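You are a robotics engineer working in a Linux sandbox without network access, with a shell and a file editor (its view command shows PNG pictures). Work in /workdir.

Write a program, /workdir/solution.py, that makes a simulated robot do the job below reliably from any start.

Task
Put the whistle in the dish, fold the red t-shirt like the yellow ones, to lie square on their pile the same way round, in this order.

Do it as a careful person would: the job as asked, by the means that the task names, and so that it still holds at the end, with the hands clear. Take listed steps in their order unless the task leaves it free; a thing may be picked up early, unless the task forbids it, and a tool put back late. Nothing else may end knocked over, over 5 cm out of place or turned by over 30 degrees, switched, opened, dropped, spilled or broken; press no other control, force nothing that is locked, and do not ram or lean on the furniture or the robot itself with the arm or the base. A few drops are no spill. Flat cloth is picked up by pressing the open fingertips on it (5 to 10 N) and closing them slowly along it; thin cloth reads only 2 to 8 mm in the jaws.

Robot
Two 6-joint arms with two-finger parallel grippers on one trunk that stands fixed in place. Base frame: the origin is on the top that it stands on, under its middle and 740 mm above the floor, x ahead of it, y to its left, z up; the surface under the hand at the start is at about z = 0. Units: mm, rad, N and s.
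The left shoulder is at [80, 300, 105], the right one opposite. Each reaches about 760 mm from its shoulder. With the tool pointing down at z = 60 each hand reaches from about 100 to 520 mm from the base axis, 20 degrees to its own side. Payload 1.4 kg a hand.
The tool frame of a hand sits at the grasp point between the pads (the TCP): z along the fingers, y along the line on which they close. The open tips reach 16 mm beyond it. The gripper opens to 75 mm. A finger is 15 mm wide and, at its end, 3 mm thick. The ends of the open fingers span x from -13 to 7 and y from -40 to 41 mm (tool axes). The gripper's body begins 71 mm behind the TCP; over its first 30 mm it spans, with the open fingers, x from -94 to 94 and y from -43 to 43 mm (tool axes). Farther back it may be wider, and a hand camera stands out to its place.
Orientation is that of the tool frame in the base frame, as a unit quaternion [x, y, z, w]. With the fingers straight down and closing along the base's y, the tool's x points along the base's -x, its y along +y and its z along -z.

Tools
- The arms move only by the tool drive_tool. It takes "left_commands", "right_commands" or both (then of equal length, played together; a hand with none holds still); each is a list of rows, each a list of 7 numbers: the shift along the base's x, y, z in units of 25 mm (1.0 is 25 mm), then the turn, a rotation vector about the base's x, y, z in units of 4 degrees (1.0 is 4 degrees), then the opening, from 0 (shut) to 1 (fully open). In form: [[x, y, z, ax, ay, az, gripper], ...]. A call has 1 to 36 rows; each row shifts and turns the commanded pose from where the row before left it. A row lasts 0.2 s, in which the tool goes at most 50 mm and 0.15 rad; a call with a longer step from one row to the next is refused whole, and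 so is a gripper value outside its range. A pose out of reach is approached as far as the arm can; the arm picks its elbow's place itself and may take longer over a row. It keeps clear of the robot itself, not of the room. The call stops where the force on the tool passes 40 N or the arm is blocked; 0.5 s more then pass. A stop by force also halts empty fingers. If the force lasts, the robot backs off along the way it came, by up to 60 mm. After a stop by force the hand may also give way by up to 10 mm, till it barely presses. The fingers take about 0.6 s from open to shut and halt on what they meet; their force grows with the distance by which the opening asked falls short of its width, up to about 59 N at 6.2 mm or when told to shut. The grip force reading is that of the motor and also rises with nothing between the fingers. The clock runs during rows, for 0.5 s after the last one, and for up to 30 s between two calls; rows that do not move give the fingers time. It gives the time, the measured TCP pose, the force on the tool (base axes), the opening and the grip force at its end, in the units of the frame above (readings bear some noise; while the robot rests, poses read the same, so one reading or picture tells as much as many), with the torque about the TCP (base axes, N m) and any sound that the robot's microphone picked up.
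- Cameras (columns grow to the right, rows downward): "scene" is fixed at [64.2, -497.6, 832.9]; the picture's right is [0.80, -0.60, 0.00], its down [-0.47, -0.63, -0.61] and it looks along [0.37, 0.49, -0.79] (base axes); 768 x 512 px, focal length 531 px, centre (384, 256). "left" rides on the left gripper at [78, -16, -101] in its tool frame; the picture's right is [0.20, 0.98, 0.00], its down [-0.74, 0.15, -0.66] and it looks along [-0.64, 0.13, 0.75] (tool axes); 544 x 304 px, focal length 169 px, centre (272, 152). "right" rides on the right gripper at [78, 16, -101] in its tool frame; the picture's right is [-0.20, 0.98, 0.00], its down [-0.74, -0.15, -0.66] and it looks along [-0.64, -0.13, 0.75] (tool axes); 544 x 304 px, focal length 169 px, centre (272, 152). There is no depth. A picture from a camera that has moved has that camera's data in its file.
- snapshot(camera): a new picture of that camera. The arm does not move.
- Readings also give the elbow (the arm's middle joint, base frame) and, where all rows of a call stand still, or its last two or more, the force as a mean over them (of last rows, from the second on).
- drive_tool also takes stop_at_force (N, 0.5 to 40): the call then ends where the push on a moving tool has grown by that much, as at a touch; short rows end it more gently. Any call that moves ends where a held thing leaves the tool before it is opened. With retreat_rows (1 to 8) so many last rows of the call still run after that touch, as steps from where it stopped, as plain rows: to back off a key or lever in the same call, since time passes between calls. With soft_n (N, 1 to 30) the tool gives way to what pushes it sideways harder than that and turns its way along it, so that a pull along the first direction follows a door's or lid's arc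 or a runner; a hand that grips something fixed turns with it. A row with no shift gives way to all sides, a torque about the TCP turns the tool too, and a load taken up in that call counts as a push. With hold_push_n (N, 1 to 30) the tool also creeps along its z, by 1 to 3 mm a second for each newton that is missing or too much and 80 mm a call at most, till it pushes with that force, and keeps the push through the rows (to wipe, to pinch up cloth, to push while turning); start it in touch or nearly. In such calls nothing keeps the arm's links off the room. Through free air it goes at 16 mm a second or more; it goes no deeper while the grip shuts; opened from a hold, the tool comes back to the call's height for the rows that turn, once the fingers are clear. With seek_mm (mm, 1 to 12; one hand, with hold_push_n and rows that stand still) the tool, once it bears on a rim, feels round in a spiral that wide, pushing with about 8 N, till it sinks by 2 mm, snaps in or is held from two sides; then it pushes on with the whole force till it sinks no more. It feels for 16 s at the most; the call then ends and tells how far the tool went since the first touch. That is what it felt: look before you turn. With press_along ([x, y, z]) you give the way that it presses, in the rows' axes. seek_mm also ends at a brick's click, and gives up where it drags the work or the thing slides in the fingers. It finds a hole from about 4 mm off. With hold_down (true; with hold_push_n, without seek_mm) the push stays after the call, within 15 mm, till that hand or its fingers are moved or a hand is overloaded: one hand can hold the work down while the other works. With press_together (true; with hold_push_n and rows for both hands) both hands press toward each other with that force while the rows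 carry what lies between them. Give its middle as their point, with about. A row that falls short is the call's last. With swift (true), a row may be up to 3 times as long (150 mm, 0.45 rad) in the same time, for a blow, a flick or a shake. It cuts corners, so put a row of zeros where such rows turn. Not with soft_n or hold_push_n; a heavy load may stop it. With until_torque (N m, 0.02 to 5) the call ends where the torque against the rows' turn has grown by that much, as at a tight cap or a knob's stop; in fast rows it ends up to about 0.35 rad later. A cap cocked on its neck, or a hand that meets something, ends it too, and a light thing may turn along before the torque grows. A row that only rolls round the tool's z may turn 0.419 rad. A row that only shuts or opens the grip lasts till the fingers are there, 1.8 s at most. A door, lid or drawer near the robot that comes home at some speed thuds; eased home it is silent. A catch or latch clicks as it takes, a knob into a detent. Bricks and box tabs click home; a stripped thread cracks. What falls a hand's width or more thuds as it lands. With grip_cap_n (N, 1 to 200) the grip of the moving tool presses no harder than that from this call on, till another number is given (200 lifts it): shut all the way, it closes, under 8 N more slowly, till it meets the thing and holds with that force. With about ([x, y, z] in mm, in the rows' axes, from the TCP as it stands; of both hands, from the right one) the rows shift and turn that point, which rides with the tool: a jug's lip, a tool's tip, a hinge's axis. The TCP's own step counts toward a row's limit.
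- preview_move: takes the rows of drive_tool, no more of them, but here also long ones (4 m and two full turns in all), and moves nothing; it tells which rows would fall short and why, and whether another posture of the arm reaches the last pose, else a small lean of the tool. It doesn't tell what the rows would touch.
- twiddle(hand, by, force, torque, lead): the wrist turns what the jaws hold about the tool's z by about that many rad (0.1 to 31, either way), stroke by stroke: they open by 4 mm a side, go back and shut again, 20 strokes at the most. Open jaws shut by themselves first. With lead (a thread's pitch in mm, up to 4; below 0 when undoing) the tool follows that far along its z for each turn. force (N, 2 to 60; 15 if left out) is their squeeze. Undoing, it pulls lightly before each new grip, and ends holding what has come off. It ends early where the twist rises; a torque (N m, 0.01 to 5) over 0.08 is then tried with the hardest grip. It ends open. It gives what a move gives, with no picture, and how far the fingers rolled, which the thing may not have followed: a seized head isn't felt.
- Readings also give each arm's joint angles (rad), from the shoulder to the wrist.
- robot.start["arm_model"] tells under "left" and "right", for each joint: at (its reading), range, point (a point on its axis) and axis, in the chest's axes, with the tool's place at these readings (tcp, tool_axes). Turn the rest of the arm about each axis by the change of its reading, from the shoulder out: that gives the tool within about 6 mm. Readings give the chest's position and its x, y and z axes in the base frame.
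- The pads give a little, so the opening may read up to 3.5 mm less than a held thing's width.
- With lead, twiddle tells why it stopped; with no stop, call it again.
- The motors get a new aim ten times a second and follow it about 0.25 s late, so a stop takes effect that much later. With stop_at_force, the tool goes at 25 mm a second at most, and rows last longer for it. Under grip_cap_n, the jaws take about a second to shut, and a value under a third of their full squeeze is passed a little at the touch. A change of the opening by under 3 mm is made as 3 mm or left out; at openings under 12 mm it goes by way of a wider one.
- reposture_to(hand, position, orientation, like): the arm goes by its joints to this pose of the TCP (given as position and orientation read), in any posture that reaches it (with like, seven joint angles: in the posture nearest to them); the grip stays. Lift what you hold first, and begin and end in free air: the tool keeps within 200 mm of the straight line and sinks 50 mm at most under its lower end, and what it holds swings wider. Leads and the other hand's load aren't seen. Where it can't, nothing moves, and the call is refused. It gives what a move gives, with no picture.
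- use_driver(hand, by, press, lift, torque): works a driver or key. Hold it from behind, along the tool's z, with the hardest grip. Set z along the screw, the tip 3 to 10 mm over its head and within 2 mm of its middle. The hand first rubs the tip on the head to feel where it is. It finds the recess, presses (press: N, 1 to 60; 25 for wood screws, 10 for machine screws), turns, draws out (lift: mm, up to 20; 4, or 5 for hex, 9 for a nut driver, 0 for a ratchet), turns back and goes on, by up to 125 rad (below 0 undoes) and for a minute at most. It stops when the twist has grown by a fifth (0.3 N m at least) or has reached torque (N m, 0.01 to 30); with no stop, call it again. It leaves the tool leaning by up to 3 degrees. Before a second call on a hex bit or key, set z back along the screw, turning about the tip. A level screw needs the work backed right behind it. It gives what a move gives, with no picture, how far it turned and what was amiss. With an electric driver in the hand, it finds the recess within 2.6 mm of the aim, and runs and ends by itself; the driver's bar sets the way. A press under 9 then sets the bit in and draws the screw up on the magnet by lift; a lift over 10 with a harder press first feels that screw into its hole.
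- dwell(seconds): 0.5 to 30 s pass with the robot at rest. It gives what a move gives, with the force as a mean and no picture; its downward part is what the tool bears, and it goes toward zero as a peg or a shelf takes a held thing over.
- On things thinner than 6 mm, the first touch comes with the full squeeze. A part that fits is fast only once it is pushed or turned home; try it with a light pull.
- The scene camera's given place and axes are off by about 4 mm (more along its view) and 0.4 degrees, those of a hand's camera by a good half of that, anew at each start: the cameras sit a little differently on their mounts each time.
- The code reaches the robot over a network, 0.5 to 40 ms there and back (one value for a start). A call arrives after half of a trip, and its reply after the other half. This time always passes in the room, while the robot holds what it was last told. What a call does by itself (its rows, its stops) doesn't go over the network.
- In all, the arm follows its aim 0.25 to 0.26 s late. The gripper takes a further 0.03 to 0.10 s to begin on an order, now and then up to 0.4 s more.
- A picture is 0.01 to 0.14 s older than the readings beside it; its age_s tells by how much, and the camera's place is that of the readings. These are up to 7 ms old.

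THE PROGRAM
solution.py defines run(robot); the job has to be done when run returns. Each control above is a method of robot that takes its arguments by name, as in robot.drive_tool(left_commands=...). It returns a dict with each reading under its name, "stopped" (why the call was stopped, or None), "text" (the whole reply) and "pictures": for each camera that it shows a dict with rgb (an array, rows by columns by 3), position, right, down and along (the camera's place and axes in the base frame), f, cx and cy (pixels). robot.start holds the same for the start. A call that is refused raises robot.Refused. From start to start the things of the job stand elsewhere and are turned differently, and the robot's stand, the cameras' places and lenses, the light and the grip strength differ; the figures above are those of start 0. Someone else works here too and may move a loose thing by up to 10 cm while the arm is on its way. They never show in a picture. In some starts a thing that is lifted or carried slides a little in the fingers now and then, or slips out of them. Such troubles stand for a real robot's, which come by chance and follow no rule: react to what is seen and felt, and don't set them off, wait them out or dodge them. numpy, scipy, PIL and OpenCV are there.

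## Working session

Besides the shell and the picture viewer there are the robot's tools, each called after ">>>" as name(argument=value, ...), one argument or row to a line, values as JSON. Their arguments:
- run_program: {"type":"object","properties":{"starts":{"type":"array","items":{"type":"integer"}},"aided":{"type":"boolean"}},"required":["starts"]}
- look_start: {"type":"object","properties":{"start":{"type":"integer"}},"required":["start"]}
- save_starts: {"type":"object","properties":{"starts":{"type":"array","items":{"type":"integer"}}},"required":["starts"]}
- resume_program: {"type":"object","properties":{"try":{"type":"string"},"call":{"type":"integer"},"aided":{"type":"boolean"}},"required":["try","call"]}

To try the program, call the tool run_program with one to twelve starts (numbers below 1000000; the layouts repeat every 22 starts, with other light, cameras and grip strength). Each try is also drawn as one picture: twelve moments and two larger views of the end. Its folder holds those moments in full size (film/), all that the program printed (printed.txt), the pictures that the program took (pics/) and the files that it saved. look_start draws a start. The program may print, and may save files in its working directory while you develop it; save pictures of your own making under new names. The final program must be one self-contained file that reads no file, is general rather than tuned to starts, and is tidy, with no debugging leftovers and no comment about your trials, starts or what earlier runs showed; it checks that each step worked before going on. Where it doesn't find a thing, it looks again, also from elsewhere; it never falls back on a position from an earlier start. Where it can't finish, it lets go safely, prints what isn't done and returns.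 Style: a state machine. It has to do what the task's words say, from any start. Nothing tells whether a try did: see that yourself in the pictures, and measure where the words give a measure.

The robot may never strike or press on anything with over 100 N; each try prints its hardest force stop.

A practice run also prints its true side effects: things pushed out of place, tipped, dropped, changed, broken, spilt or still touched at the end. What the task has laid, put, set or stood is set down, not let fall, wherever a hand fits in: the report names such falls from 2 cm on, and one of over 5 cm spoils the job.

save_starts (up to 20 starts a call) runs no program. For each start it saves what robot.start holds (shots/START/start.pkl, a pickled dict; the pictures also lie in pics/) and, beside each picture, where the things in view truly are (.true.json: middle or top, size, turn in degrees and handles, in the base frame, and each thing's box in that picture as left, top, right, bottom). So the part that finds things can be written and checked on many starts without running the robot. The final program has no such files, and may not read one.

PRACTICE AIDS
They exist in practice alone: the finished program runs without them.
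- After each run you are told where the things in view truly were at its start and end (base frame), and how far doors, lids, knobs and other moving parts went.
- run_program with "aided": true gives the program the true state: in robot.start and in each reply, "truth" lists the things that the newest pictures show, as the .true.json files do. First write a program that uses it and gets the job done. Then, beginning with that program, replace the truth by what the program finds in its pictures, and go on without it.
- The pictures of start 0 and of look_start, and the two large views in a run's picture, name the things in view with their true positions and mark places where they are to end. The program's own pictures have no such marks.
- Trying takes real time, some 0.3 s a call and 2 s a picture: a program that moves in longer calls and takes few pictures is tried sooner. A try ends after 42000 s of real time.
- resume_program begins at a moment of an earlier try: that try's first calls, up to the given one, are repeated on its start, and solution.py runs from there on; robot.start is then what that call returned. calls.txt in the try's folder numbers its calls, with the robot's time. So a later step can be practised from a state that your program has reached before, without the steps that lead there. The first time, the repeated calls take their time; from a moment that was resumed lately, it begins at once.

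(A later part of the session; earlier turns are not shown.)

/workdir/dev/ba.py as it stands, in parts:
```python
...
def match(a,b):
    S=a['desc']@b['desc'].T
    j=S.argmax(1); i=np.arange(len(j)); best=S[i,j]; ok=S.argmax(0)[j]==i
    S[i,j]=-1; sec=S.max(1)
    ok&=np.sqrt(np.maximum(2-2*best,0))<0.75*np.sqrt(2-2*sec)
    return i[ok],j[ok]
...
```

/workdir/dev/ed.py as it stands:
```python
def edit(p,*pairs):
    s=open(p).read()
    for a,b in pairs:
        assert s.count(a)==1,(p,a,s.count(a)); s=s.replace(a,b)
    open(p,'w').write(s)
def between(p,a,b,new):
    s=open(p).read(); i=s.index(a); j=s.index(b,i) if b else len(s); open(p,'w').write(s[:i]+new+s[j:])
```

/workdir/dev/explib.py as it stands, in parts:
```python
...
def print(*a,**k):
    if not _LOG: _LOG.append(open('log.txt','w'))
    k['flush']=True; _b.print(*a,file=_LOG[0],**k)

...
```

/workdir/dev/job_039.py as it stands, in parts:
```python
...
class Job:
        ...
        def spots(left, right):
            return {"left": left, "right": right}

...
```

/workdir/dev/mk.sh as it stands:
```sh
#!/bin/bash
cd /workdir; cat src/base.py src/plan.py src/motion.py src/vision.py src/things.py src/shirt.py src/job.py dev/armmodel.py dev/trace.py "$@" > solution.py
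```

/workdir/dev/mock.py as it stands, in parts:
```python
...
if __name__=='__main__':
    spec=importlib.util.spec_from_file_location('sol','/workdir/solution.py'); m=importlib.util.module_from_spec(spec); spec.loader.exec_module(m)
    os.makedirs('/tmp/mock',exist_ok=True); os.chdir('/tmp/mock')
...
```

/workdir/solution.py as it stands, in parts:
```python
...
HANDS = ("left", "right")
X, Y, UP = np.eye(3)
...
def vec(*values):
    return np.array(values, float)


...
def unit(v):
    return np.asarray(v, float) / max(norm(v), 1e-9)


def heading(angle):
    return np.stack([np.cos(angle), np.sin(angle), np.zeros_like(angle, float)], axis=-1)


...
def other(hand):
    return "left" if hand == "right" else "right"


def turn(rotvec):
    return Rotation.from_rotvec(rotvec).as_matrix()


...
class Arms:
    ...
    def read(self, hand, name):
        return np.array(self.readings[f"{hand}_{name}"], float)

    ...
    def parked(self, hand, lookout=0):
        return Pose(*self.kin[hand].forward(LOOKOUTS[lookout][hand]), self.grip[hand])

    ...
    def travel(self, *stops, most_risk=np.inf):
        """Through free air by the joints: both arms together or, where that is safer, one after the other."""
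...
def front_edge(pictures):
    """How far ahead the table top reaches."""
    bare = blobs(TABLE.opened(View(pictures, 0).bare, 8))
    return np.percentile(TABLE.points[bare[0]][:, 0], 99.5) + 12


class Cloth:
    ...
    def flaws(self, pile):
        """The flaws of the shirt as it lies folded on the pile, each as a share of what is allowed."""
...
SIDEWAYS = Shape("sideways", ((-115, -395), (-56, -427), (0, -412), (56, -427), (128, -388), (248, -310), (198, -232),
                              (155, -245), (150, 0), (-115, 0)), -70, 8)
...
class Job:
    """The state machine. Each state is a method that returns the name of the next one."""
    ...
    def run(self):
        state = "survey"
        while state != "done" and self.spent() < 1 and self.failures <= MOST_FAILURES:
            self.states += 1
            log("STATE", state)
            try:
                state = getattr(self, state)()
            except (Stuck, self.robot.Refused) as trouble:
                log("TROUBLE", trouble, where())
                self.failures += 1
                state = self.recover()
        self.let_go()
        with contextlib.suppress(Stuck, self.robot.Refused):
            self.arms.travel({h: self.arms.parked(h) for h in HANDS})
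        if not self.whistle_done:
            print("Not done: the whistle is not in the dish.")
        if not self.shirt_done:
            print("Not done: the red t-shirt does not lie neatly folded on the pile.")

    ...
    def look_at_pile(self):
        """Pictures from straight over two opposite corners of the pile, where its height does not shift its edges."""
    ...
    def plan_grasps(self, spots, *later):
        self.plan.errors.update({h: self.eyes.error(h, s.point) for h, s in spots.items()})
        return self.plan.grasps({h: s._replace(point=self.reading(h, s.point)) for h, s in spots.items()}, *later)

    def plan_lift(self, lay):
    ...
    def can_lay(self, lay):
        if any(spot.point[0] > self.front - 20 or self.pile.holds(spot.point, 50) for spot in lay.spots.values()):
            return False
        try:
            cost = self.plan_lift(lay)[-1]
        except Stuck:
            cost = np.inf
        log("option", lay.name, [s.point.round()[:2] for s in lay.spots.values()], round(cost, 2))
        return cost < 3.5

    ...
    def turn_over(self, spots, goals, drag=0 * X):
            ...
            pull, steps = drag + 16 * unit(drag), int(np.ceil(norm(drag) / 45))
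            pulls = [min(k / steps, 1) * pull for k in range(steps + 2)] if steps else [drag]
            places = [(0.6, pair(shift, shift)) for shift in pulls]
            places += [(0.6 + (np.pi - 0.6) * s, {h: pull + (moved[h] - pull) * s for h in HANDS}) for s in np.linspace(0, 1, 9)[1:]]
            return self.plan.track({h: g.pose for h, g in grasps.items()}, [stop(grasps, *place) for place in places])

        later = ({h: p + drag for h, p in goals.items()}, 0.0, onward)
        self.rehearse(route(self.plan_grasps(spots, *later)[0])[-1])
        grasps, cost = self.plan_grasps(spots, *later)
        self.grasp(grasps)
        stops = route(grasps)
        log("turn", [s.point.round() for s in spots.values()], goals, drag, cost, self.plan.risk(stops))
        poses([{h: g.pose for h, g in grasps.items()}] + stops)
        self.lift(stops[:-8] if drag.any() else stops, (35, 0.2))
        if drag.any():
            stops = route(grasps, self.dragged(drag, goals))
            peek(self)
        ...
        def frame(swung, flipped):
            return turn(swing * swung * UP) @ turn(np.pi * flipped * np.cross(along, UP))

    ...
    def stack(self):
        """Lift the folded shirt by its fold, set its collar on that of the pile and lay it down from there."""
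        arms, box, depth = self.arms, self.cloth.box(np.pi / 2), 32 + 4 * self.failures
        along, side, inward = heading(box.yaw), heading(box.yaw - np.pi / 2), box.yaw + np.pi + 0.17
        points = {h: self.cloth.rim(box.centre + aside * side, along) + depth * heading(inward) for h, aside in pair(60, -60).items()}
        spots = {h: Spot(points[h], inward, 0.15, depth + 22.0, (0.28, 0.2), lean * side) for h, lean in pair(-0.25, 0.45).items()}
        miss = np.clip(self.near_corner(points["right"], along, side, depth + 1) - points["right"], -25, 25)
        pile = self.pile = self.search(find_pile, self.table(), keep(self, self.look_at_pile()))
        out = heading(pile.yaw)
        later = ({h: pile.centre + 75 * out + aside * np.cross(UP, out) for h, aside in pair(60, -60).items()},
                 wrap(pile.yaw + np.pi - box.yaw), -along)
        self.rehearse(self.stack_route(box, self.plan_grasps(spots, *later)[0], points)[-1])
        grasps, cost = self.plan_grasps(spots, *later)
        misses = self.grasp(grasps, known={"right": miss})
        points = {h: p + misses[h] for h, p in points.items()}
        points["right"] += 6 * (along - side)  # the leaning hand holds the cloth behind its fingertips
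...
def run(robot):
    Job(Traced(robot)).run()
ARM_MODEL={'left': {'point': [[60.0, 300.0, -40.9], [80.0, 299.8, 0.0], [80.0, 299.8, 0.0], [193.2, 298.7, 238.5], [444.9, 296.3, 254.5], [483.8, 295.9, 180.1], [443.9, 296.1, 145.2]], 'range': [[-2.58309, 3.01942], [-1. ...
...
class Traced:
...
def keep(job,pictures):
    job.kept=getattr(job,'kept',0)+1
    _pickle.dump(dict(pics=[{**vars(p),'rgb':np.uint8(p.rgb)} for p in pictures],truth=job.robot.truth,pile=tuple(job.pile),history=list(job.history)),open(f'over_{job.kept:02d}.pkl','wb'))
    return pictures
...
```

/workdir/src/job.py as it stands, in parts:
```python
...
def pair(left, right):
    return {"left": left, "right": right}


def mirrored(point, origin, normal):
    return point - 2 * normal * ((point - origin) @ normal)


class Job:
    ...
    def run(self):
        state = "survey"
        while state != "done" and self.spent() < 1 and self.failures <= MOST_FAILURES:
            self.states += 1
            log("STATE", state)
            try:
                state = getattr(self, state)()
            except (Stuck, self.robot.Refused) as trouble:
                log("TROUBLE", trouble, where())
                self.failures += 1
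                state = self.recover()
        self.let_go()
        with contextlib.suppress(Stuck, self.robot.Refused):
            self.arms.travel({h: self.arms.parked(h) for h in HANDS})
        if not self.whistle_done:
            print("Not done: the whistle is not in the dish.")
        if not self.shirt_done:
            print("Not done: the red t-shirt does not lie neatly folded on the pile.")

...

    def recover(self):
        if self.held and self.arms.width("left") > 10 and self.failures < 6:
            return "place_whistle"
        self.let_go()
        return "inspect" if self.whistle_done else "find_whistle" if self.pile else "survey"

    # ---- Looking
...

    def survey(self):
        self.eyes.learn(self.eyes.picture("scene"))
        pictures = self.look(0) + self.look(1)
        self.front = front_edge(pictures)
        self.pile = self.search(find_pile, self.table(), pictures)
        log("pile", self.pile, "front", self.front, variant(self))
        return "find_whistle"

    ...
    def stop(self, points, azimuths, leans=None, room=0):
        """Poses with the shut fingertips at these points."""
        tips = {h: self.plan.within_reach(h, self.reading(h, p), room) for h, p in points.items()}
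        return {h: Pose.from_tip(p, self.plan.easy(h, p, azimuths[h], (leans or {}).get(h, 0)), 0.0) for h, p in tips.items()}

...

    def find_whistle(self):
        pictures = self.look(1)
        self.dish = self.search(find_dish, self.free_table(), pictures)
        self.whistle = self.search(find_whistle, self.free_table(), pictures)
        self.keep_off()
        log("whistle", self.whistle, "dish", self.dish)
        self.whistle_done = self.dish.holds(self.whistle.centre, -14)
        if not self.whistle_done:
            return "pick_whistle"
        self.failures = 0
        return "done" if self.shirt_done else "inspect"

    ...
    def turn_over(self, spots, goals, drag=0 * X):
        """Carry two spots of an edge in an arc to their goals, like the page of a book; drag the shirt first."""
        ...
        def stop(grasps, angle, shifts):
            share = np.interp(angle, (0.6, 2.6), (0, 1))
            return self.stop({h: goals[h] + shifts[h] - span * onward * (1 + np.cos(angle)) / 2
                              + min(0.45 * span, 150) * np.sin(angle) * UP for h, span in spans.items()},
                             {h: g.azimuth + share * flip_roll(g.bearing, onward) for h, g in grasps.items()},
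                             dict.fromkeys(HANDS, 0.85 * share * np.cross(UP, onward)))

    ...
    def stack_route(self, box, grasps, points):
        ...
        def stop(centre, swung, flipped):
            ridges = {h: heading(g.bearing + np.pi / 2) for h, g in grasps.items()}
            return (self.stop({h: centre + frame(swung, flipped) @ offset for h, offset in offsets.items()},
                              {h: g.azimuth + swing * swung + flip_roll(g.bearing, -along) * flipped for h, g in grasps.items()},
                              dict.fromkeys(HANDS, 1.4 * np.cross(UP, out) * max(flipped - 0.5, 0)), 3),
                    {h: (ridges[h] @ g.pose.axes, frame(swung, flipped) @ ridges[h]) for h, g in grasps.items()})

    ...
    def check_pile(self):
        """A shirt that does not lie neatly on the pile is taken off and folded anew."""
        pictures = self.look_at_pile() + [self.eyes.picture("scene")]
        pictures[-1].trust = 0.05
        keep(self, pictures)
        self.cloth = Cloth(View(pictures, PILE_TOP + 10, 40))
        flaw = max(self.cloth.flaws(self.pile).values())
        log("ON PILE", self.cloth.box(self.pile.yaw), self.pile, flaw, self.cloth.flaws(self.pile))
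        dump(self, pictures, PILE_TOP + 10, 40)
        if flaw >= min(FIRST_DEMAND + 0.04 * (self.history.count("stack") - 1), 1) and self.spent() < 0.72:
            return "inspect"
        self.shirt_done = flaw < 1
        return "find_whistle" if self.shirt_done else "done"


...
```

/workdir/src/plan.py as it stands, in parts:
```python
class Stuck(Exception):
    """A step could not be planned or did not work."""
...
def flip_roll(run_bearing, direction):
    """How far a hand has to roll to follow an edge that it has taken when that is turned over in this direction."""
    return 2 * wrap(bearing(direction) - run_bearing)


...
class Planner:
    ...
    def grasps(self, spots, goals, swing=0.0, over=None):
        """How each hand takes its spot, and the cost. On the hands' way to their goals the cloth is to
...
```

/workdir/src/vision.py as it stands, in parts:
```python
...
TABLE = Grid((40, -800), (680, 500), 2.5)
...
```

```bash
cd /workdir; cat > dev/final.py <<'E'
import re
s=''.join(open(f'/workdir/src/{n}.py').read() for n in 'base plan motion vision things shirt job'.split())
s='\n'.join(l for l in s.split('\n') if not re.match(r'\s*(log|dump|peek|poses|keep)\(',l))
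def sub(a,b,n=1):
    global s
    assert s.count(a)==n,(a,s.count(a)); s=s.replace(a,b)
sub("keep(self, self.look_at_pile())","self.look_at_pile()")
sub("Job(Traced(robot))","Job(robot)")
sub(" as trouble:",":")
sub("grasps, cost = self.plan_grasps(spots, *later)","grasps = self.plan_grasps(spots, *later)[0]",2)
sub("""            cost = self.plan_lift(lay)[-1]
        except Stuck:
            cost = np.inf
        return cost < 3.5
""","""            return self.plan_lift(lay)[-1] < 3.5
        except Stuck:
            return False
""")
head='''"""Puts the whistle in the dish, then folds the red t-shirt and lays it on the pile of yellow ones.

The states (see Job):
    survey -> find_whistle -> pick_whistle -> place_whistle -> find_whistle -> inspect
    inspect -> drag_out | lay | fold_second_side | fold_in_half -> inspect
    inspect -> stack -> check_pile -> find_whistle -> done, or back to inspect

Units are mm, rad and N, in the base frame.
"""
'''
open('/workdir/solution.py','w').write(head+s)
E
dev/mk.sh; for p in 285,215 292,282 285,185 281,125 255,109; do PILE=$p STATES=33 PYTHONDONTWRITEBYTECODE=1 python3 dev/mock.py; grep "TROUBLE\|^stack\|ON PILE" /tmp/mock/log.txt; done; python3 dev/final.py; python3 -m pyflakes solution.py 2>&1 | head; grep -n "log(\|dump\|peek\|keep(\|where()\|variant\|Traced\|open(\|truth" solution.py; wc solution.py; awk 'length>132' solution.py | wc -l
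```

```text
Not done: the red t-shirt does not lie neatly folded on the pile.
stack 0.76 0.25
ON PILE <285,215 -0d 221x186> <285,214 0d 222x185> 2.08 {edges:0.17 size:0.33 outline:-0.03 turn:0.00 squareness:-0.10 creases:0.00 print:0.07 collar:2.08}
Not done: the red t-shirt does not lie neatly folded on the pile.
stack 0.86 0.13
ON PILE <292,282 -0d 221x186> <292,281 0d 222x185> 2.08 {edges:0.17 size:0.31 outline:0.12 turn:0.02 squareness:-0.04 creases:0.00 print:0.07 collar:2.08}
Not done: the red t-shirt does not lie neatly folded on the pile.
stack 1.80 0.59
ON PILE <285,185 -0d 221x186> <285,184 0d 222x185> 2.08 {edges:0.17 size:0.33 outline:-0.03 turn:0.00 squareness:-0.10 creases:0.00 print:0.07 collar:2.08}
Not done: the red t-shirt does not lie neatly folded on the pile.
stack 3.65 0.06
ON PILE <281,125 0d 224x186> <281,125 0d 220x182> 2.08 {edges:0.11 size:0.23 outline:-0.03 turn:0.00 squareness:-0.10 creases:0.00 print:0.08 collar:2.08}
Not done: the red t-shirt does not lie neatly folded on the pile.
stack 1.90 0.28
ON PILE <255,108 -0d 221x184> <255,109 0d 222x185> 2.08 {edges:0.17 size:0.29 outline:0.11 turn:0.05 squareness:-0.03 creases:0.00 print:0.06 collar:2.08}
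python3.13: No module named pyflakes
654:        return np.log(colours + 8) - self.neutral, self.trust * quality
 1716 11039 91318 solution.py
4
```

```bash
cd /workdir; awk 'length>128{print FILENAME":"FNR": "$0}' src/*.py | grep -v "log("; python3 - <<'E'
import ast,re,collections,cv2,numpy as np
s=open('/workdir/solution.py').read(); t=ast.parse(s)
words=collections.Counter(re.findall(r'[A-Za-z_]\w*',s))
names=set()
for n in ast.walk(t):
    if isinstance(n,(ast.FunctionDef,ast.ClassDef)): names.add(n.name)
    if isinstance(n,ast.Name) and isinstance(n.ctx,ast.Store): names.add(n.id)
    if isinstance(n,ast.Attribute) and isinstance(n.ctx,ast.Store): names.add(n.attr)
print('once',[n for n in names if words[n]==1])
for f in ast.walk(t):
    if isinstance(f,ast.FunctionDef):
        st={n.id for n in ast.walk(f) if isinstance(n,ast.Name) and isinstance(n.ctx,ast.Store)}|{a.arg for a in f.args.args}
        ld={n.id for n in ast.walk(f) if isinstance(n,ast.Name) and isinstance(n.ctx,ast.Load)}
        if st-ld-{'_','self'}: print(f.name,st-ld)
import builtins
allst=names|{a.arg for f in ast.walk(t) if isinstance(f,ast.arguments) for a in f.args+f.kwonlyargs+[x for x in (f.vararg,f.kwarg) if x]}|{(a.asname or a.name) for n in ast.walk(t) if isinstance(n,(ast.Import,ast.ImportFrom)) for a in n.names}
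print('undefined',{n.id for n in ast.walk(t) if isinstance(n,ast.Name)}-allst-set(dir(builtins)))
try: print(cv2.minAreaRect(np.zeros((0,2),np.float32)))
except Exception as e: print(type(e))
E
grep -n "#" solution.py
```

```text
src/job.py:67:         self.arms.travel({h: self.arms.parked(h, lookout)._replace(grip=0.0 if h == "left" and self.held else 0.3) for h in HANDS})
src/job.py:315:         if shape is SIDEWAYS and ("diagonal" in self.history[-2:] and fit.score > 0.66 if cloth.face_up else fit.score > 0.77 or not twice):
src/job.py:438:             stops += [self.stop({**ends, "left": ends["left"] + lay.flap * vec(ahead, 0, up)}, azimuths, {"left": 0.8 * ahead * Y})
src/job.py:498:         """A point of the folded edge, the direction across the shirt, and how far in the collar's middle and the hem's corner lie."""
src/job.py:519:         """How far points of the shirt's trailing end have truly come in a drag by about so much. It turns as it strays aside."""
src/job.py:543:             places += [(0.6 + (np.pi - 0.6) * s, {h: pull + (moved[h] - pull) * s for h in HANDS}) for s in np.linspace(0, 1, 9)[1:]]
src/job.py:572:         self.turn_over(spots, {h: mirrored(s.point, left, np.cross(unit(left - right), UP)) + 15 * UP for h, s in spots.items()})
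src/job.py:580:         spots = {h: Spot(self.cloth.inside_corner(along, side, depth, 22 - aside @ side), box.yaw + np.pi + 0.14, 0.3, depth + 21.0,
src/job.py:610:                               {h: g.azimuth + swing * swung + flip_roll(g.bearing, -along) * flipped for h, g in grasps.items()},
src/job.py:632:         points = {h: self.cloth.rim(box.centre + aside * side, along) + depth * heading(inward) for h, aside in pair(60, -60).items()}
src/job.py:633:         spots = {h: Spot(points[h], inward, 0.15, depth + 22.0, (0.28, 0.2), lean * side) for h, lean in pair(-0.25, 0.45).items()}
src/plan.py:36:         return self.centre + np.array([(1, 1, 0), (-1, 1, 0), (-1, -1, 0), (1, -1, 0)]) * vec(*self.half, 0) @ turn(-self.yaw * UP)
src/plan.py:231:         return [{h: turned(stop[h], self.TURNS[lists[h][k].index[chosen[h][k]]]) for h in start} for k, stop in enumerate(stops)]
once []
undefined set()
((0.0, 0.0), (0.0, 0.0), 0.0)
82:    # Balls that stand for the arm: on its base (height), on its links (link, along it, outward) and on the hand (tool frame).
384:# Joint angles from which the hand cameras overlook the table: the first pair suits the shirt, the second the pile and the dish.
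816:    strength[TABLE.points[..., 0] > TABLE.points[area][:, 0].max(initial=0)] = 0  # it may reach onto the table's rim
1072:FIRST_DEMAND = 0.82  # the flaw that passes at the first attempt; each further one may be a little worse, up to 1
1073:FOLD_U = 87.0  # from the shirt's middle to a side fold
1076:# A way to hang the shirt from two spots and lay it out again. length: between the hands, at most;
1077:# drop: how far it hangs down; flap: what the left hand turns over at the end.
1130:    # ---- Looking
1191:    # ---- Moving
1249:    # ---- The whistle
1313:    # ---- Spreading the shirt
1551:    # ---- Folding
1690:        points["right"] += 6 * (along - side)  # the leaning hand holds the cloth behind its fingertips
```

```bash
cd /workdir; PYTHONPATH=dev python3 - <<'E'
from ed import *
edit('src/job.py',
("""        self.arms.travel({h: self.arms.parked(h, lookout)._replace(grip=0.0 if h == "left" and self.held else 0.3) for h in HANDS})
""","""        grips = pair(0.0 if self.held else 0.3, 0.3)
        self.arms.travel({h: self.arms.parked(h, lookout)._replace(grip=grips[h]) for h in HANDS})
"""),
("""        if shape is SIDEWAYS and ("diagonal" in self.history[-2:] and fit.score > 0.66 if cloth.face_up else fit.score > 0.77 or not twice):
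""","""        turn_it = fit.score > 0.66 and "diagonal" in self.history[-2:] if cloth.face_up else fit.score > 0.77 or not twice
        if shape is SIDEWAYS and turn_it:
"""),
("""lay.flap * vec(ahead, 0, up)}, azimuths, {"left": 0.8 * ahead * Y})
""","""lay.flap * vec(ahead, 0, up)}, azimuths,
                                {"left": 0.8 * ahead * Y})
"""),
('''"""A point of the folded edge, the direction across the shirt, and how far in the collar's middle and the hem's corner lie."""''',
 '''"""A point of the folded edge, the direction across the shirt, and how far in the collar and the hem's corner lie."""'''),
('''"""How far points of the shirt's trailing end have truly come in a drag by about so much. It turns as it strays aside."""''',
 '''"""How far points of the shirt's trailing end have come in a drag by about so much. It turns as it strays aside."""'''),
("""{h: pull + (moved[h] - pull) * s for h in HANDS}) for s in np.linspace(0, 1, 9)[1:]]""",
 """{h: pull + (moved[h] - pull) * s for h in HANDS})
                       for s in np.linspace(0, 1, 9)[1:]]"""),
("""        self.turn_over(spots, {h: mirrored(s.point, left, np.cross(unit(left - right), UP)) + 15 * UP for h, s in spots.items()})
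""","""        normal = np.cross(unit(left - right), UP)
        self.turn_over(spots, {h: mirrored(s.point, left, normal) + 15 * UP for h, s in spots.items()})
"""),
("""box.yaw + np.pi + 0.14, 0.3, depth + 21.0,
                         (0.17, 0.08, 0),""","""box.yaw + np.pi + 0.14, 0.3,
                         depth + 21.0, (0.17, 0.08, 0),"""),
("""            return (self.stop({h: centre + frame(swung, flipped) @ offset for h, offset in offsets.items()},
                              {h: g.azimuth + swing * swung + flip_roll(g.bearing, -along) * flipped for h, g in grasps.items()},
""","""            azimuths = {h: g.azimuth + swing * swung + flip_roll(g.bearing, -along) * flipped for h, g in grasps.items()}
            return (self.stop({h: centre + frame(swung, flipped) @ offset for h, offset in offsets.items()}, azimuths,
"""),
(""" + depth * heading(inward) for h, aside in pair(60, -60).items()}""",""" + depth * heading(inward)
                  for h, aside in pair(60, -60).items()}"""),
(""", lean * side) for h, lean in pair(-0.25, 0.45).items()}""",""", lean * side)
                 for h, lean in pair(-0.25, 0.45).items()}"""),
("except (Stuck, self.robot.Refused) as trouble:","except (Stuck, self.robot.Refused, ValueError) as trouble:  # ValueError: too little is in sight to measure"),
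("""        return "inspect" if self.whistle_done else "find_whistle" if self.pile else "survey"
""","""        if self.whistle_done and not self.shirt_done:
            return "inspect"
        return "find_whistle" if self.pile else "survey"
"""),
("    def recover(self):\n",'    def recover(self):\n        """The state to go on with after a step that did not work."""\n'),
("    def survey(self):\n",'    def survey(self):\n        """Learn the table top and find the pile."""\n'),
("    def find_whistle(self):\n",'    def find_whistle(self):\n        """Find the whistle and the dish, and see whether the one lies in the other."""\n'),
("""        flaw = max(self.cloth.flaws(self.pile).values())
""","""        flaw, name = max((flaw, name) for name, flaw in self.cloth.flaws(self.pile).items())
        print(f"The red t-shirt lies on the pile; its worst flaw ({name}) is {flaw:.0%} of what is allowed.")
"""),
)
s=open('src/job.py').read().replace('FOLD_U','FOLD_MM'); open('src/job.py','w').write(s)
edit('src/plan.py',
("""        return self.centre + np.array([(1, 1, 0), (-1, 1, 0), (-1, -1, 0), (1, -1, 0)]) * vec(*self.half, 0) @ turn(-self.yaw * UP)""",
"""        signs = np.array([(1, 1, 0), (-1, 1, 0), (-1, -1, 0), (1, -1, 0)])
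        return self.centre + signs * vec(*self.half, 0) @ turn(-self.yaw * UP)"""),
(" for h in start} for k, stop in enumerate(stops)]"," for h in start}\n                for k, stop in enumerate(stops)]"))
edit('src/vision.py',
("""    return np.percentile(TABLE.points[bare[0]]""","""    if not bare:
        raise Stuck("the table is not in sight")
    return np.percentile(TABLE.points[bare[0]]"""))
edit('dev/final.py',('sub(" as trouble:",":")','sub(" as trouble:",":")\nsub("self.matched","matched",2); sub("self.odd","odd",2)'))
E
dev/mk.sh; for p in 285,215 255,109; do PILE=$p STATES=33 PYTHONDONTWRITEBYTECODE=1 python3 dev/mock.py; grep "TROUBLE\|^stack\|ON PILE" /tmp/mock/log.txt; done; python3 dev/final.py; awk 'length>128' solution.py; for p in 285,215 281,125; do PILE=$p STATES=50 PYTHONDONTWRITEBYTECODE=1 python3 dev/mock.py; done; sed -n 1,25p solution.py; sed -n '/^class Job/,/# ---- Moving/p' solution.py; tail -32 solution.py
```

```text
The red t-shirt lies on the pile; its worst flaw (collar) is 208% of what is allowed.
Not done: the red t-shirt does not lie neatly folded on the pile.
stack 0.76 0.25
ON PILE <285,215 -0d 221x186> <285,214 0d 222x185> 2.08 {edges:0.17 size:0.33 outline:-0.03 turn:0.00 squareness:-0.10 creases:0.00 print:0.07 collar:2.08}
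The red t-shirt lies on the pile; its worst flaw (collar) is 208% of what is allowed.
Not done: the red t-shirt does not lie neatly folded on the pile.
stack 1.90 0.28
ON PILE <255,108 -0d 221x184> <255,109 0d 222x185> 2.08 {edges:0.17 size:0.29 outline:0.11 turn:0.05 squareness:-0.03 creases:0.00 print:0.06 collar:2.08}
The red t-shirt lies on the pile; its worst flaw (collar) is 208% of what is allowed.
Not done: the red t-shirt does not lie neatly folded on the pile.
The red t-shirt lies on the pile; its worst flaw (collar) is 208% of what is allowed.
Not done: the red t-shirt does not lie neatly folded on the pile.
"""Puts the whistle in the dish, then folds the red t-shirt and lays it on the pile of yellow ones.

The states (see Job):
    survey -> find_whistle -> pick_whistle -> place_whistle -> find_whistle -> inspect
    inspect -> drag_out | lay | fold_second_side | fold_in_half -> inspect
    inspect -> stack -> check_pile -> find_whistle -> done, or back to inspect

Units are mm, rad and N, in the base frame.
"""
import contextlib
import time
from collections import namedtuple

import cv2
import numpy as np
from scipy import ndimage, optimize
from scipy.spatial.transform import Rotation

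HANDS = ("left", "right")
X, Y, UP = np.eye(3)
OPEN_MM, TIP_MM = 75.0, 16.0


def vec(*values):
    return np.array(values, float)
class Job:
    """The state machine. Each state is a method that returns the name of the next one."""

    def __init__(self, robot):
        self.robot = robot
        self.arms = Arms(robot)
        self.plan = self.arms.plan
        self.eyes = Eyes(self.arms)
        self.pile = self.dish = self.whistle = self.held = self.cloth = self.fit = self.choice = None
        self.front = 0.0
        self.history = []
        self.began, self.states, self.failures = time.time(), 0, 0
        self.whistle_done = self.shirt_done = False

    def run(self):
        state = "survey"
        while state != "done" and self.spent() < 1 and self.failures <= MOST_FAILURES:
            self.states += 1
            try:
                state = getattr(self, state)()
            except (Stuck, self.robot.Refused, ValueError):  # ValueError: too little is in sight to measure
                self.failures += 1
                state = self.recover()
        self.let_go()
        with contextlib.suppress(Stuck, self.robot.Refused):
            self.arms.travel({h: self.arms.parked(h) for h in HANDS})
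        if not self.whistle_done:
            print("Not done: the whistle is not in the dish.")
        if not self.shirt_done:
            print("Not done: the red t-shirt does not lie neatly folded on the pile.")

    def spent(self):
        """The share of its time and steps that the job has used."""
        return max((time.time() - self.began) / MOST_SECONDS, self.states / MOST_STATES)

    def recover(self):
        """The state to go on with after a step that did not work."""
        if self.held and self.arms.width("left") > 10 and self.failures < 6:
            return "place_whistle"
        self.let_go()
        if self.whistle_done and not self.shirt_done:
            return "inspect"
        return "find_whistle" if self.pile else "survey"

    # ---- Looking

    def look(self, lookout=0):
        grips = pair(0.0 if self.held else 0.3, 0.3)
        self.arms.travel({h: self.arms.parked(h, lookout)._replace(grip=grips[h]) for h in HANDS})
        pictures = []
        for camera in ("scene",) + HANDS:
            pictures.append(self.eyes.picture(camera))
            self.eyes.learn(pictures[-1])
        return pictures

    def look_at_pile(self):
        """Pictures from straight over two opposite corners of the pile, where its height does not shift its edges."""
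        arms, pictures = self.arms, []
        for lookout, corner in zip((1, 2), self.pile.corners()[::2]):
            axes = arms.parked("left", lookout).axes
            goal = pair(Pose(at_height(corner, 460) - axes @ LEFT_CAMERA, axes, 0.3), arms.parked("right"))
            arms.travel(*self.plan.track(goal, [goal]))
            pictures.append(self.eyes.picture("left"))
        return pictures

    def table(self):
        return TABLE.points[..., 0] < self.front - 12

    def free_table(self):
        """The table beside the pile, as far as the left hand reaches."""
        return self.table() & ~self.pile.holds(TABLE.points, 16) & (norm(TABLE.points - self.plan.kin["left"].base) < 700)

    def around(self, thing):
        return self.free_table() & (norm(TABLE.points - thing.centre) < 190)

    def search(self, find, area, pictures):
        """Find a thing, with more pictures from other places where need be."""
        thing = find(pictures, area) or find(pictures[1:], area)
        for lookout in (3, 2, 0):
            if thing is None:
                more = self.look(lookout)
                pictures = pictures + more
                thing = find(pictures, area) or find(more, area) or find(more[1:], area)
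        if thing is None:
            raise Stuck("a thing is not in sight")
        return thing

    def keep_off(self):
        self.plan.blocks = [self.pile._replace(half=self.pile.half + 12, top=PILE_TOP + 5), self.dish]

    def left_limit(self):
        """How far to the left the shirt may be spread."""
        return min(self.pile.corners()[:, 1].min() - 45, self.dish.corners()[:, 1].min() - 25, 60)

    def fold_limit(self):
        """How far to the left an edge may lie for both hands to take it, one behind the other."""
        rear, front = self.pile.corners()[2:, 1]
        return min(rear - 52, front - 82)

    def survey(self):
        """Learn the table top and find the pile."""
        self.eyes.learn(self.eyes.picture("scene"))
        pictures = self.look(0) + self.look(1)
        self.front = front_edge(pictures)
        self.pile = self.search(find_pile, self.table(), pictures)
        return "find_whistle"

    # ---- Moving
        self.rehearse(self.stack_route(box, self.plan_grasps(spots, *later)[0], points)[-1])
        grasps = self.plan_grasps(spots, *later)[0]
        misses = self.grasp(grasps, known={"right": miss})
        points = {h: p + misses[h] for h, p in points.items()}
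        points["right"] += 6 * (along - side)  # the leaning hand holds the cloth behind its fingertips
        if min(map(arms.width, HANDS)) < 4.2 and self.failures < 2:
            raise Stuck("a hand does not hold all layers")
        stops = self.stack_route(box, grasps, points)
        self.lift(stops[:9], (35, 0.2))
        arms.arrive(stops[8])
        arms.play(arms.through(stops[9:], pace=(28, 0.2), by_joints=True), slack=80)
        arms.check_hold(HANDS)
        arms.arrive(stops[-1])
        arms.release(HANDS, 0.42, pair(out, out + 0.45 * UP))
        self.did("stack")
        return "check_pile"

    def check_pile(self):
        """A shirt that does not lie neatly on the pile is taken off and folded anew."""
        pictures = self.look_at_pile() + [self.eyes.picture("scene")]
        pictures[-1].trust = 0.05
        self.cloth = Cloth(View(pictures, PILE_TOP + 10, 40))
        flaw, name = max((flaw, name) for name, flaw in self.cloth.flaws(self.pile).items())
        print(f"The red t-shirt lies on the pile; its worst flaw ({name}) is {flaw:.0%} of what is allowed.")
        if flaw >= min(FIRST_DEMAND + 0.04 * (self.history.count("stack") - 1), 1) and self.spent() < 0.72:
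            return "inspect"
        self.shirt_done = flaw < 1
        return "find_whistle" if self.shirt_done else "done"


def run(robot):
    Job(robot).run()Traceback (most recent call last):
  File "<stdin>", line 58, in <module>
  File "/workdir/dev/ed.py", line 4, in edit
    assert s.count(a)==1,(p,a,s.count(a)); s=s.replace(a,b)
           ^^^^^^^^^^^^^
AssertionError: ('src/vision.py', '    return np.percentile(TABLE.points[bare[0]]', 0)
```

```bash
cd /workdir; PYTHONPATH=dev python3 - <<'E'
from ed import *
edit('src/things.py',
("""    return np.percentile(TABLE.points[bare[0]]""","""    if not bare:
        raise Stuck("the table is not in sight")
    return np.percentile(TABLE.points[bare[0]]"""))
edit('dev/final.py',('sub(" as trouble:",":")','sub(" as trouble:",":")\nsub("self.matched","matched",2); sub("self.odd","odd",2)'))
E
python3 dev/final.py; PILE=285,215 STATES=29 PYTHONDONTWRITEBYTECODE=1 python3 dev/mock.py; grep -n -A6 -B2 PEEK runs/062_start294/log.txt | sed -n 28,60p | cut -c1-120; sed -n 225,245p runs/062_start294/calls.txt | cut -c1-120; cat dev/over.py
```

```text
The red t-shirt lies on the pile; its worst flaw (collar) is 208% of what is allowed.
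Not done: the red t-shirt does not lie neatly folded on the pile.
399-[248] w3638 t366.2 | l [189, 258, 301] F[0, -4, 2] w6.1 g32 | r [169, 127, 307] F[1, 2, -1] w6.3 g33 
400-[249] w3655 t367.0 | l [188, 262, 295] F[1, -3, 2] w6.1 g32 | r [168, 128, 297] F[2, 5, 2] w6.3 g33 
401:PEEK 100
402-[250] snap 100 scene {own_corners:[[202,188,101],[219,250,125],[184,153,143],[187,261,187]] neck:[182,223,85] lies_o
403-[251] snap 101 left 
404-[252] snap 102 right 
405-[253] w3766 t370.8 | l [375, 238, 94] F[0, 0, 0] w5.4 g54 | r [351, 115, 97] F[-2, 0, 0] w6.3 g33 
406-[254] w3797 t371.7 | l [375, 240, 88] F[0, -3, 0] w5.4 g54 | r [357, 113, 90] F[-1, 3, 2] w6.3 g33 
407-[255] w3821 t372.4 | l [373, 241, 87] F[3, -1, 0] w5.4 g54 | r [359, 112, 88] F[-1, 2, 1] w6.5 g33 
408:PEEK 103
409-[256] snap 103 scene {own_corners:[[203,163,62],[237,243,54],[233,149,58],[267,237,75]] neck:[190,228,54] lies_open:
410-[257] snap 104 left 
411-[258] snap 105 right 
412-[259] w3881 t374.8 | l [407, 242, 145] F[-1, -1, -1] w31.5 g0 | r [403, 92, 154] F[2, 1, 2] w31.5 g0 
413-STATE check_pile
414-[260] w3884 t378.2 | l [462, 291, 346] F[1, 0, -1] w22.4 g0 | r [256, -557, 376] F[1, -2, 2] w31.5 g0 
--
669-[431] w6557 t655.5 | l [301, -44, 42] F[1, -2, 1] w3.2 g6 | r [211, -325, 38] F[0, 0, 1] w2.4 g11 
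670-[432] w6567 t656.4 | l [299, -39, 29] F[0, -2, 0] w3.2 g7 | r [213, -326, 31] F[-1, 2, 1] w2.4 g11 
671:PEEK 166
672-[433] snap 166 scene {own_corners:[[288,-6,12],[304,-26,25],[229,-349,21],[308,-314,11]] neck:[257,-426,2] lies_open
673-[434] snap 167 left 
674-[435] snap 168 right 
675-[436] w6593 t658.8 | l [260, -32, 84] F[1, -2, 0] w22.3 g0 | r [179, -326, 90] F[0, 1, -2] w22.3 g0 
676-STATE inspect
677-[437] w6598 t662.5 | l [391, 200, 468] F[-1, -2, -3] w22.3 g0 | r [256, -553, 371] F[1, 0, -2] w22.3 g0 
--
715-[451] snap 176 scene {own_corners:[[287,156,120],[333,153,111],[204,-107,21],[317,-90,11]] neck:[257,-202,2] lies_op
716-dragged [30,212,0] [-28,12.50,0]
717:PEEK 177
718-[452] snap 177 scene {own_corners:[[287,155,120],[333,153,111],[204,-107,21],[317,-90,11]] neck:[257,-202,2] lies_op
719-[453] snap 178 left 
720-[454] snap 179 right 
225 327.2 s snapshot
226 327.2 s snapshot
227 334.4 s drive_tool
228 336.4 s drive_tool
229 336.4 s snapshot
230 336.4 s snapshot
231 336.8 s snapshot
232 340.2 s drive_tool
233 340.2 s snapshot
234 342.9 s drive_tool
235 342.9 s snapshot
236 344.5 s drive_tool
237 344.5 s snapshot
238 349.1 s drive_tool
239 349.1 s snapshot
240 349.2 s snapshot
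241 351.5 s drive_tool
242 353.0 s drive_tool
243 353.0 s snapshot
244 354.9 s drive_tool
245 358.3 s drive_tool
"""over.py RUN[,RUN] [starts]: the looks from over the pile that show the red shirt, with measures"""
exec(open('/workdir/dev/lib.py').read()); exec(open('/workdir/dev/draw.py').read())
def pic(v):
    p=Picture.__new__(Picture); p.__dict__.update(v); p.rgb=np.float32(p.rgb); return p
ims=[]; S=float(os.environ.get('SC',1.3))
for d in [d for r in sys.argv[1].split(',') for d in sorted(glob.glob(f'/workdir/runs/{r}_start*'))]:
    if sys.argv[2:] and d.split('start')[-1] not in sys.argv[2:]: continue
    for f in sorted(glob.glob(d+'/over_*.pkl')):
        D=pickle.load(open(f,'rb'))
        if D['history'][-1]!='stack': continue
        P=[pic(v) for v in D['pics']]; pile=Block(*D['pile']); V=View(P,60,40)
        try: c=Cloth(V)
        except Stuck: continue
        box=c.box(pile.yaw); L=pile.local(c.points); B=box.local(c.points); name=d.split('/')[-1].replace('_start','/')+'.'+f[-6:-4]
        print(name,'edges',(np.r_[L[:,0].max()-114,-L[:,0].min()-114,L[:,1].max()-94,-L[:,1].min()-94]).round(),'size',np.ptp(B[:,:2],axis=0).round(),'box',(2*box.half).round(),'out',np.r_[B[:,0].max()-box.half[0],-B[:,0].min()-box.half[0],B[:,1].max()-box.half[1],-B[:,1].min()-box.half[1]].round(),
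              'yaw %.0f'%np.degrees(box.yaw-pile.yaw),'fill %.2f'%(c.area/np.ptp(B[:,:2],axis=0).prod()),'print',box.local(TABLE.points[c.print]).mean(0)[:2].round() if c.print.any() else None, *['%s %.2f'%kv for kv in sorted(c.flaws(pile).items(),key=lambda kv:-kv[1])[:2]],'cr %.3f'%c.creases(box))
        g=Grid((-160,-150),(160,150),1/S); g.points=pile.centre+g.points@turn(-pile.yaw*UP)
        C,Q=(np.array(a) for a in zip(*(p.flatten(g,60) for p in P))); W=(Q/(Q.max(0)+1e-9))[...,None]**40
        im=np.ascontiguousarray(np.uint8(np.clip(np.exp((C*W).sum(0)/(W.sum(0)+1e-12))*140-8,0,255))[::-1,::-1,::-1])
        def px(p): q=pile.local(p); return np.int32(np.stack([(150-q[...,1])*S,(160-q[...,0])*S],-1))
        for m,col in ((0,(0,255,0)),(25,(255,255,0))): cv2.polylines(im,[px(pile._replace(half=FOLDED_HALF+m).corners())],True,col,1)
        cv2.putText(im,name,(3,14),0,.5,(0,255,255),1); ims.append(im)
montage(ims,int(os.environ.get('COLS',4)),'/workdir/dev/m0.png')
```

```bash
cd /workdir; cp -r src dev/old/src_063; cp solution.py dev/old/solution_063.py; rm -rf __pycache__; df -h /workdir | tail -1
```

```text
/dev/vda        252G   14G   68G  18% /
```

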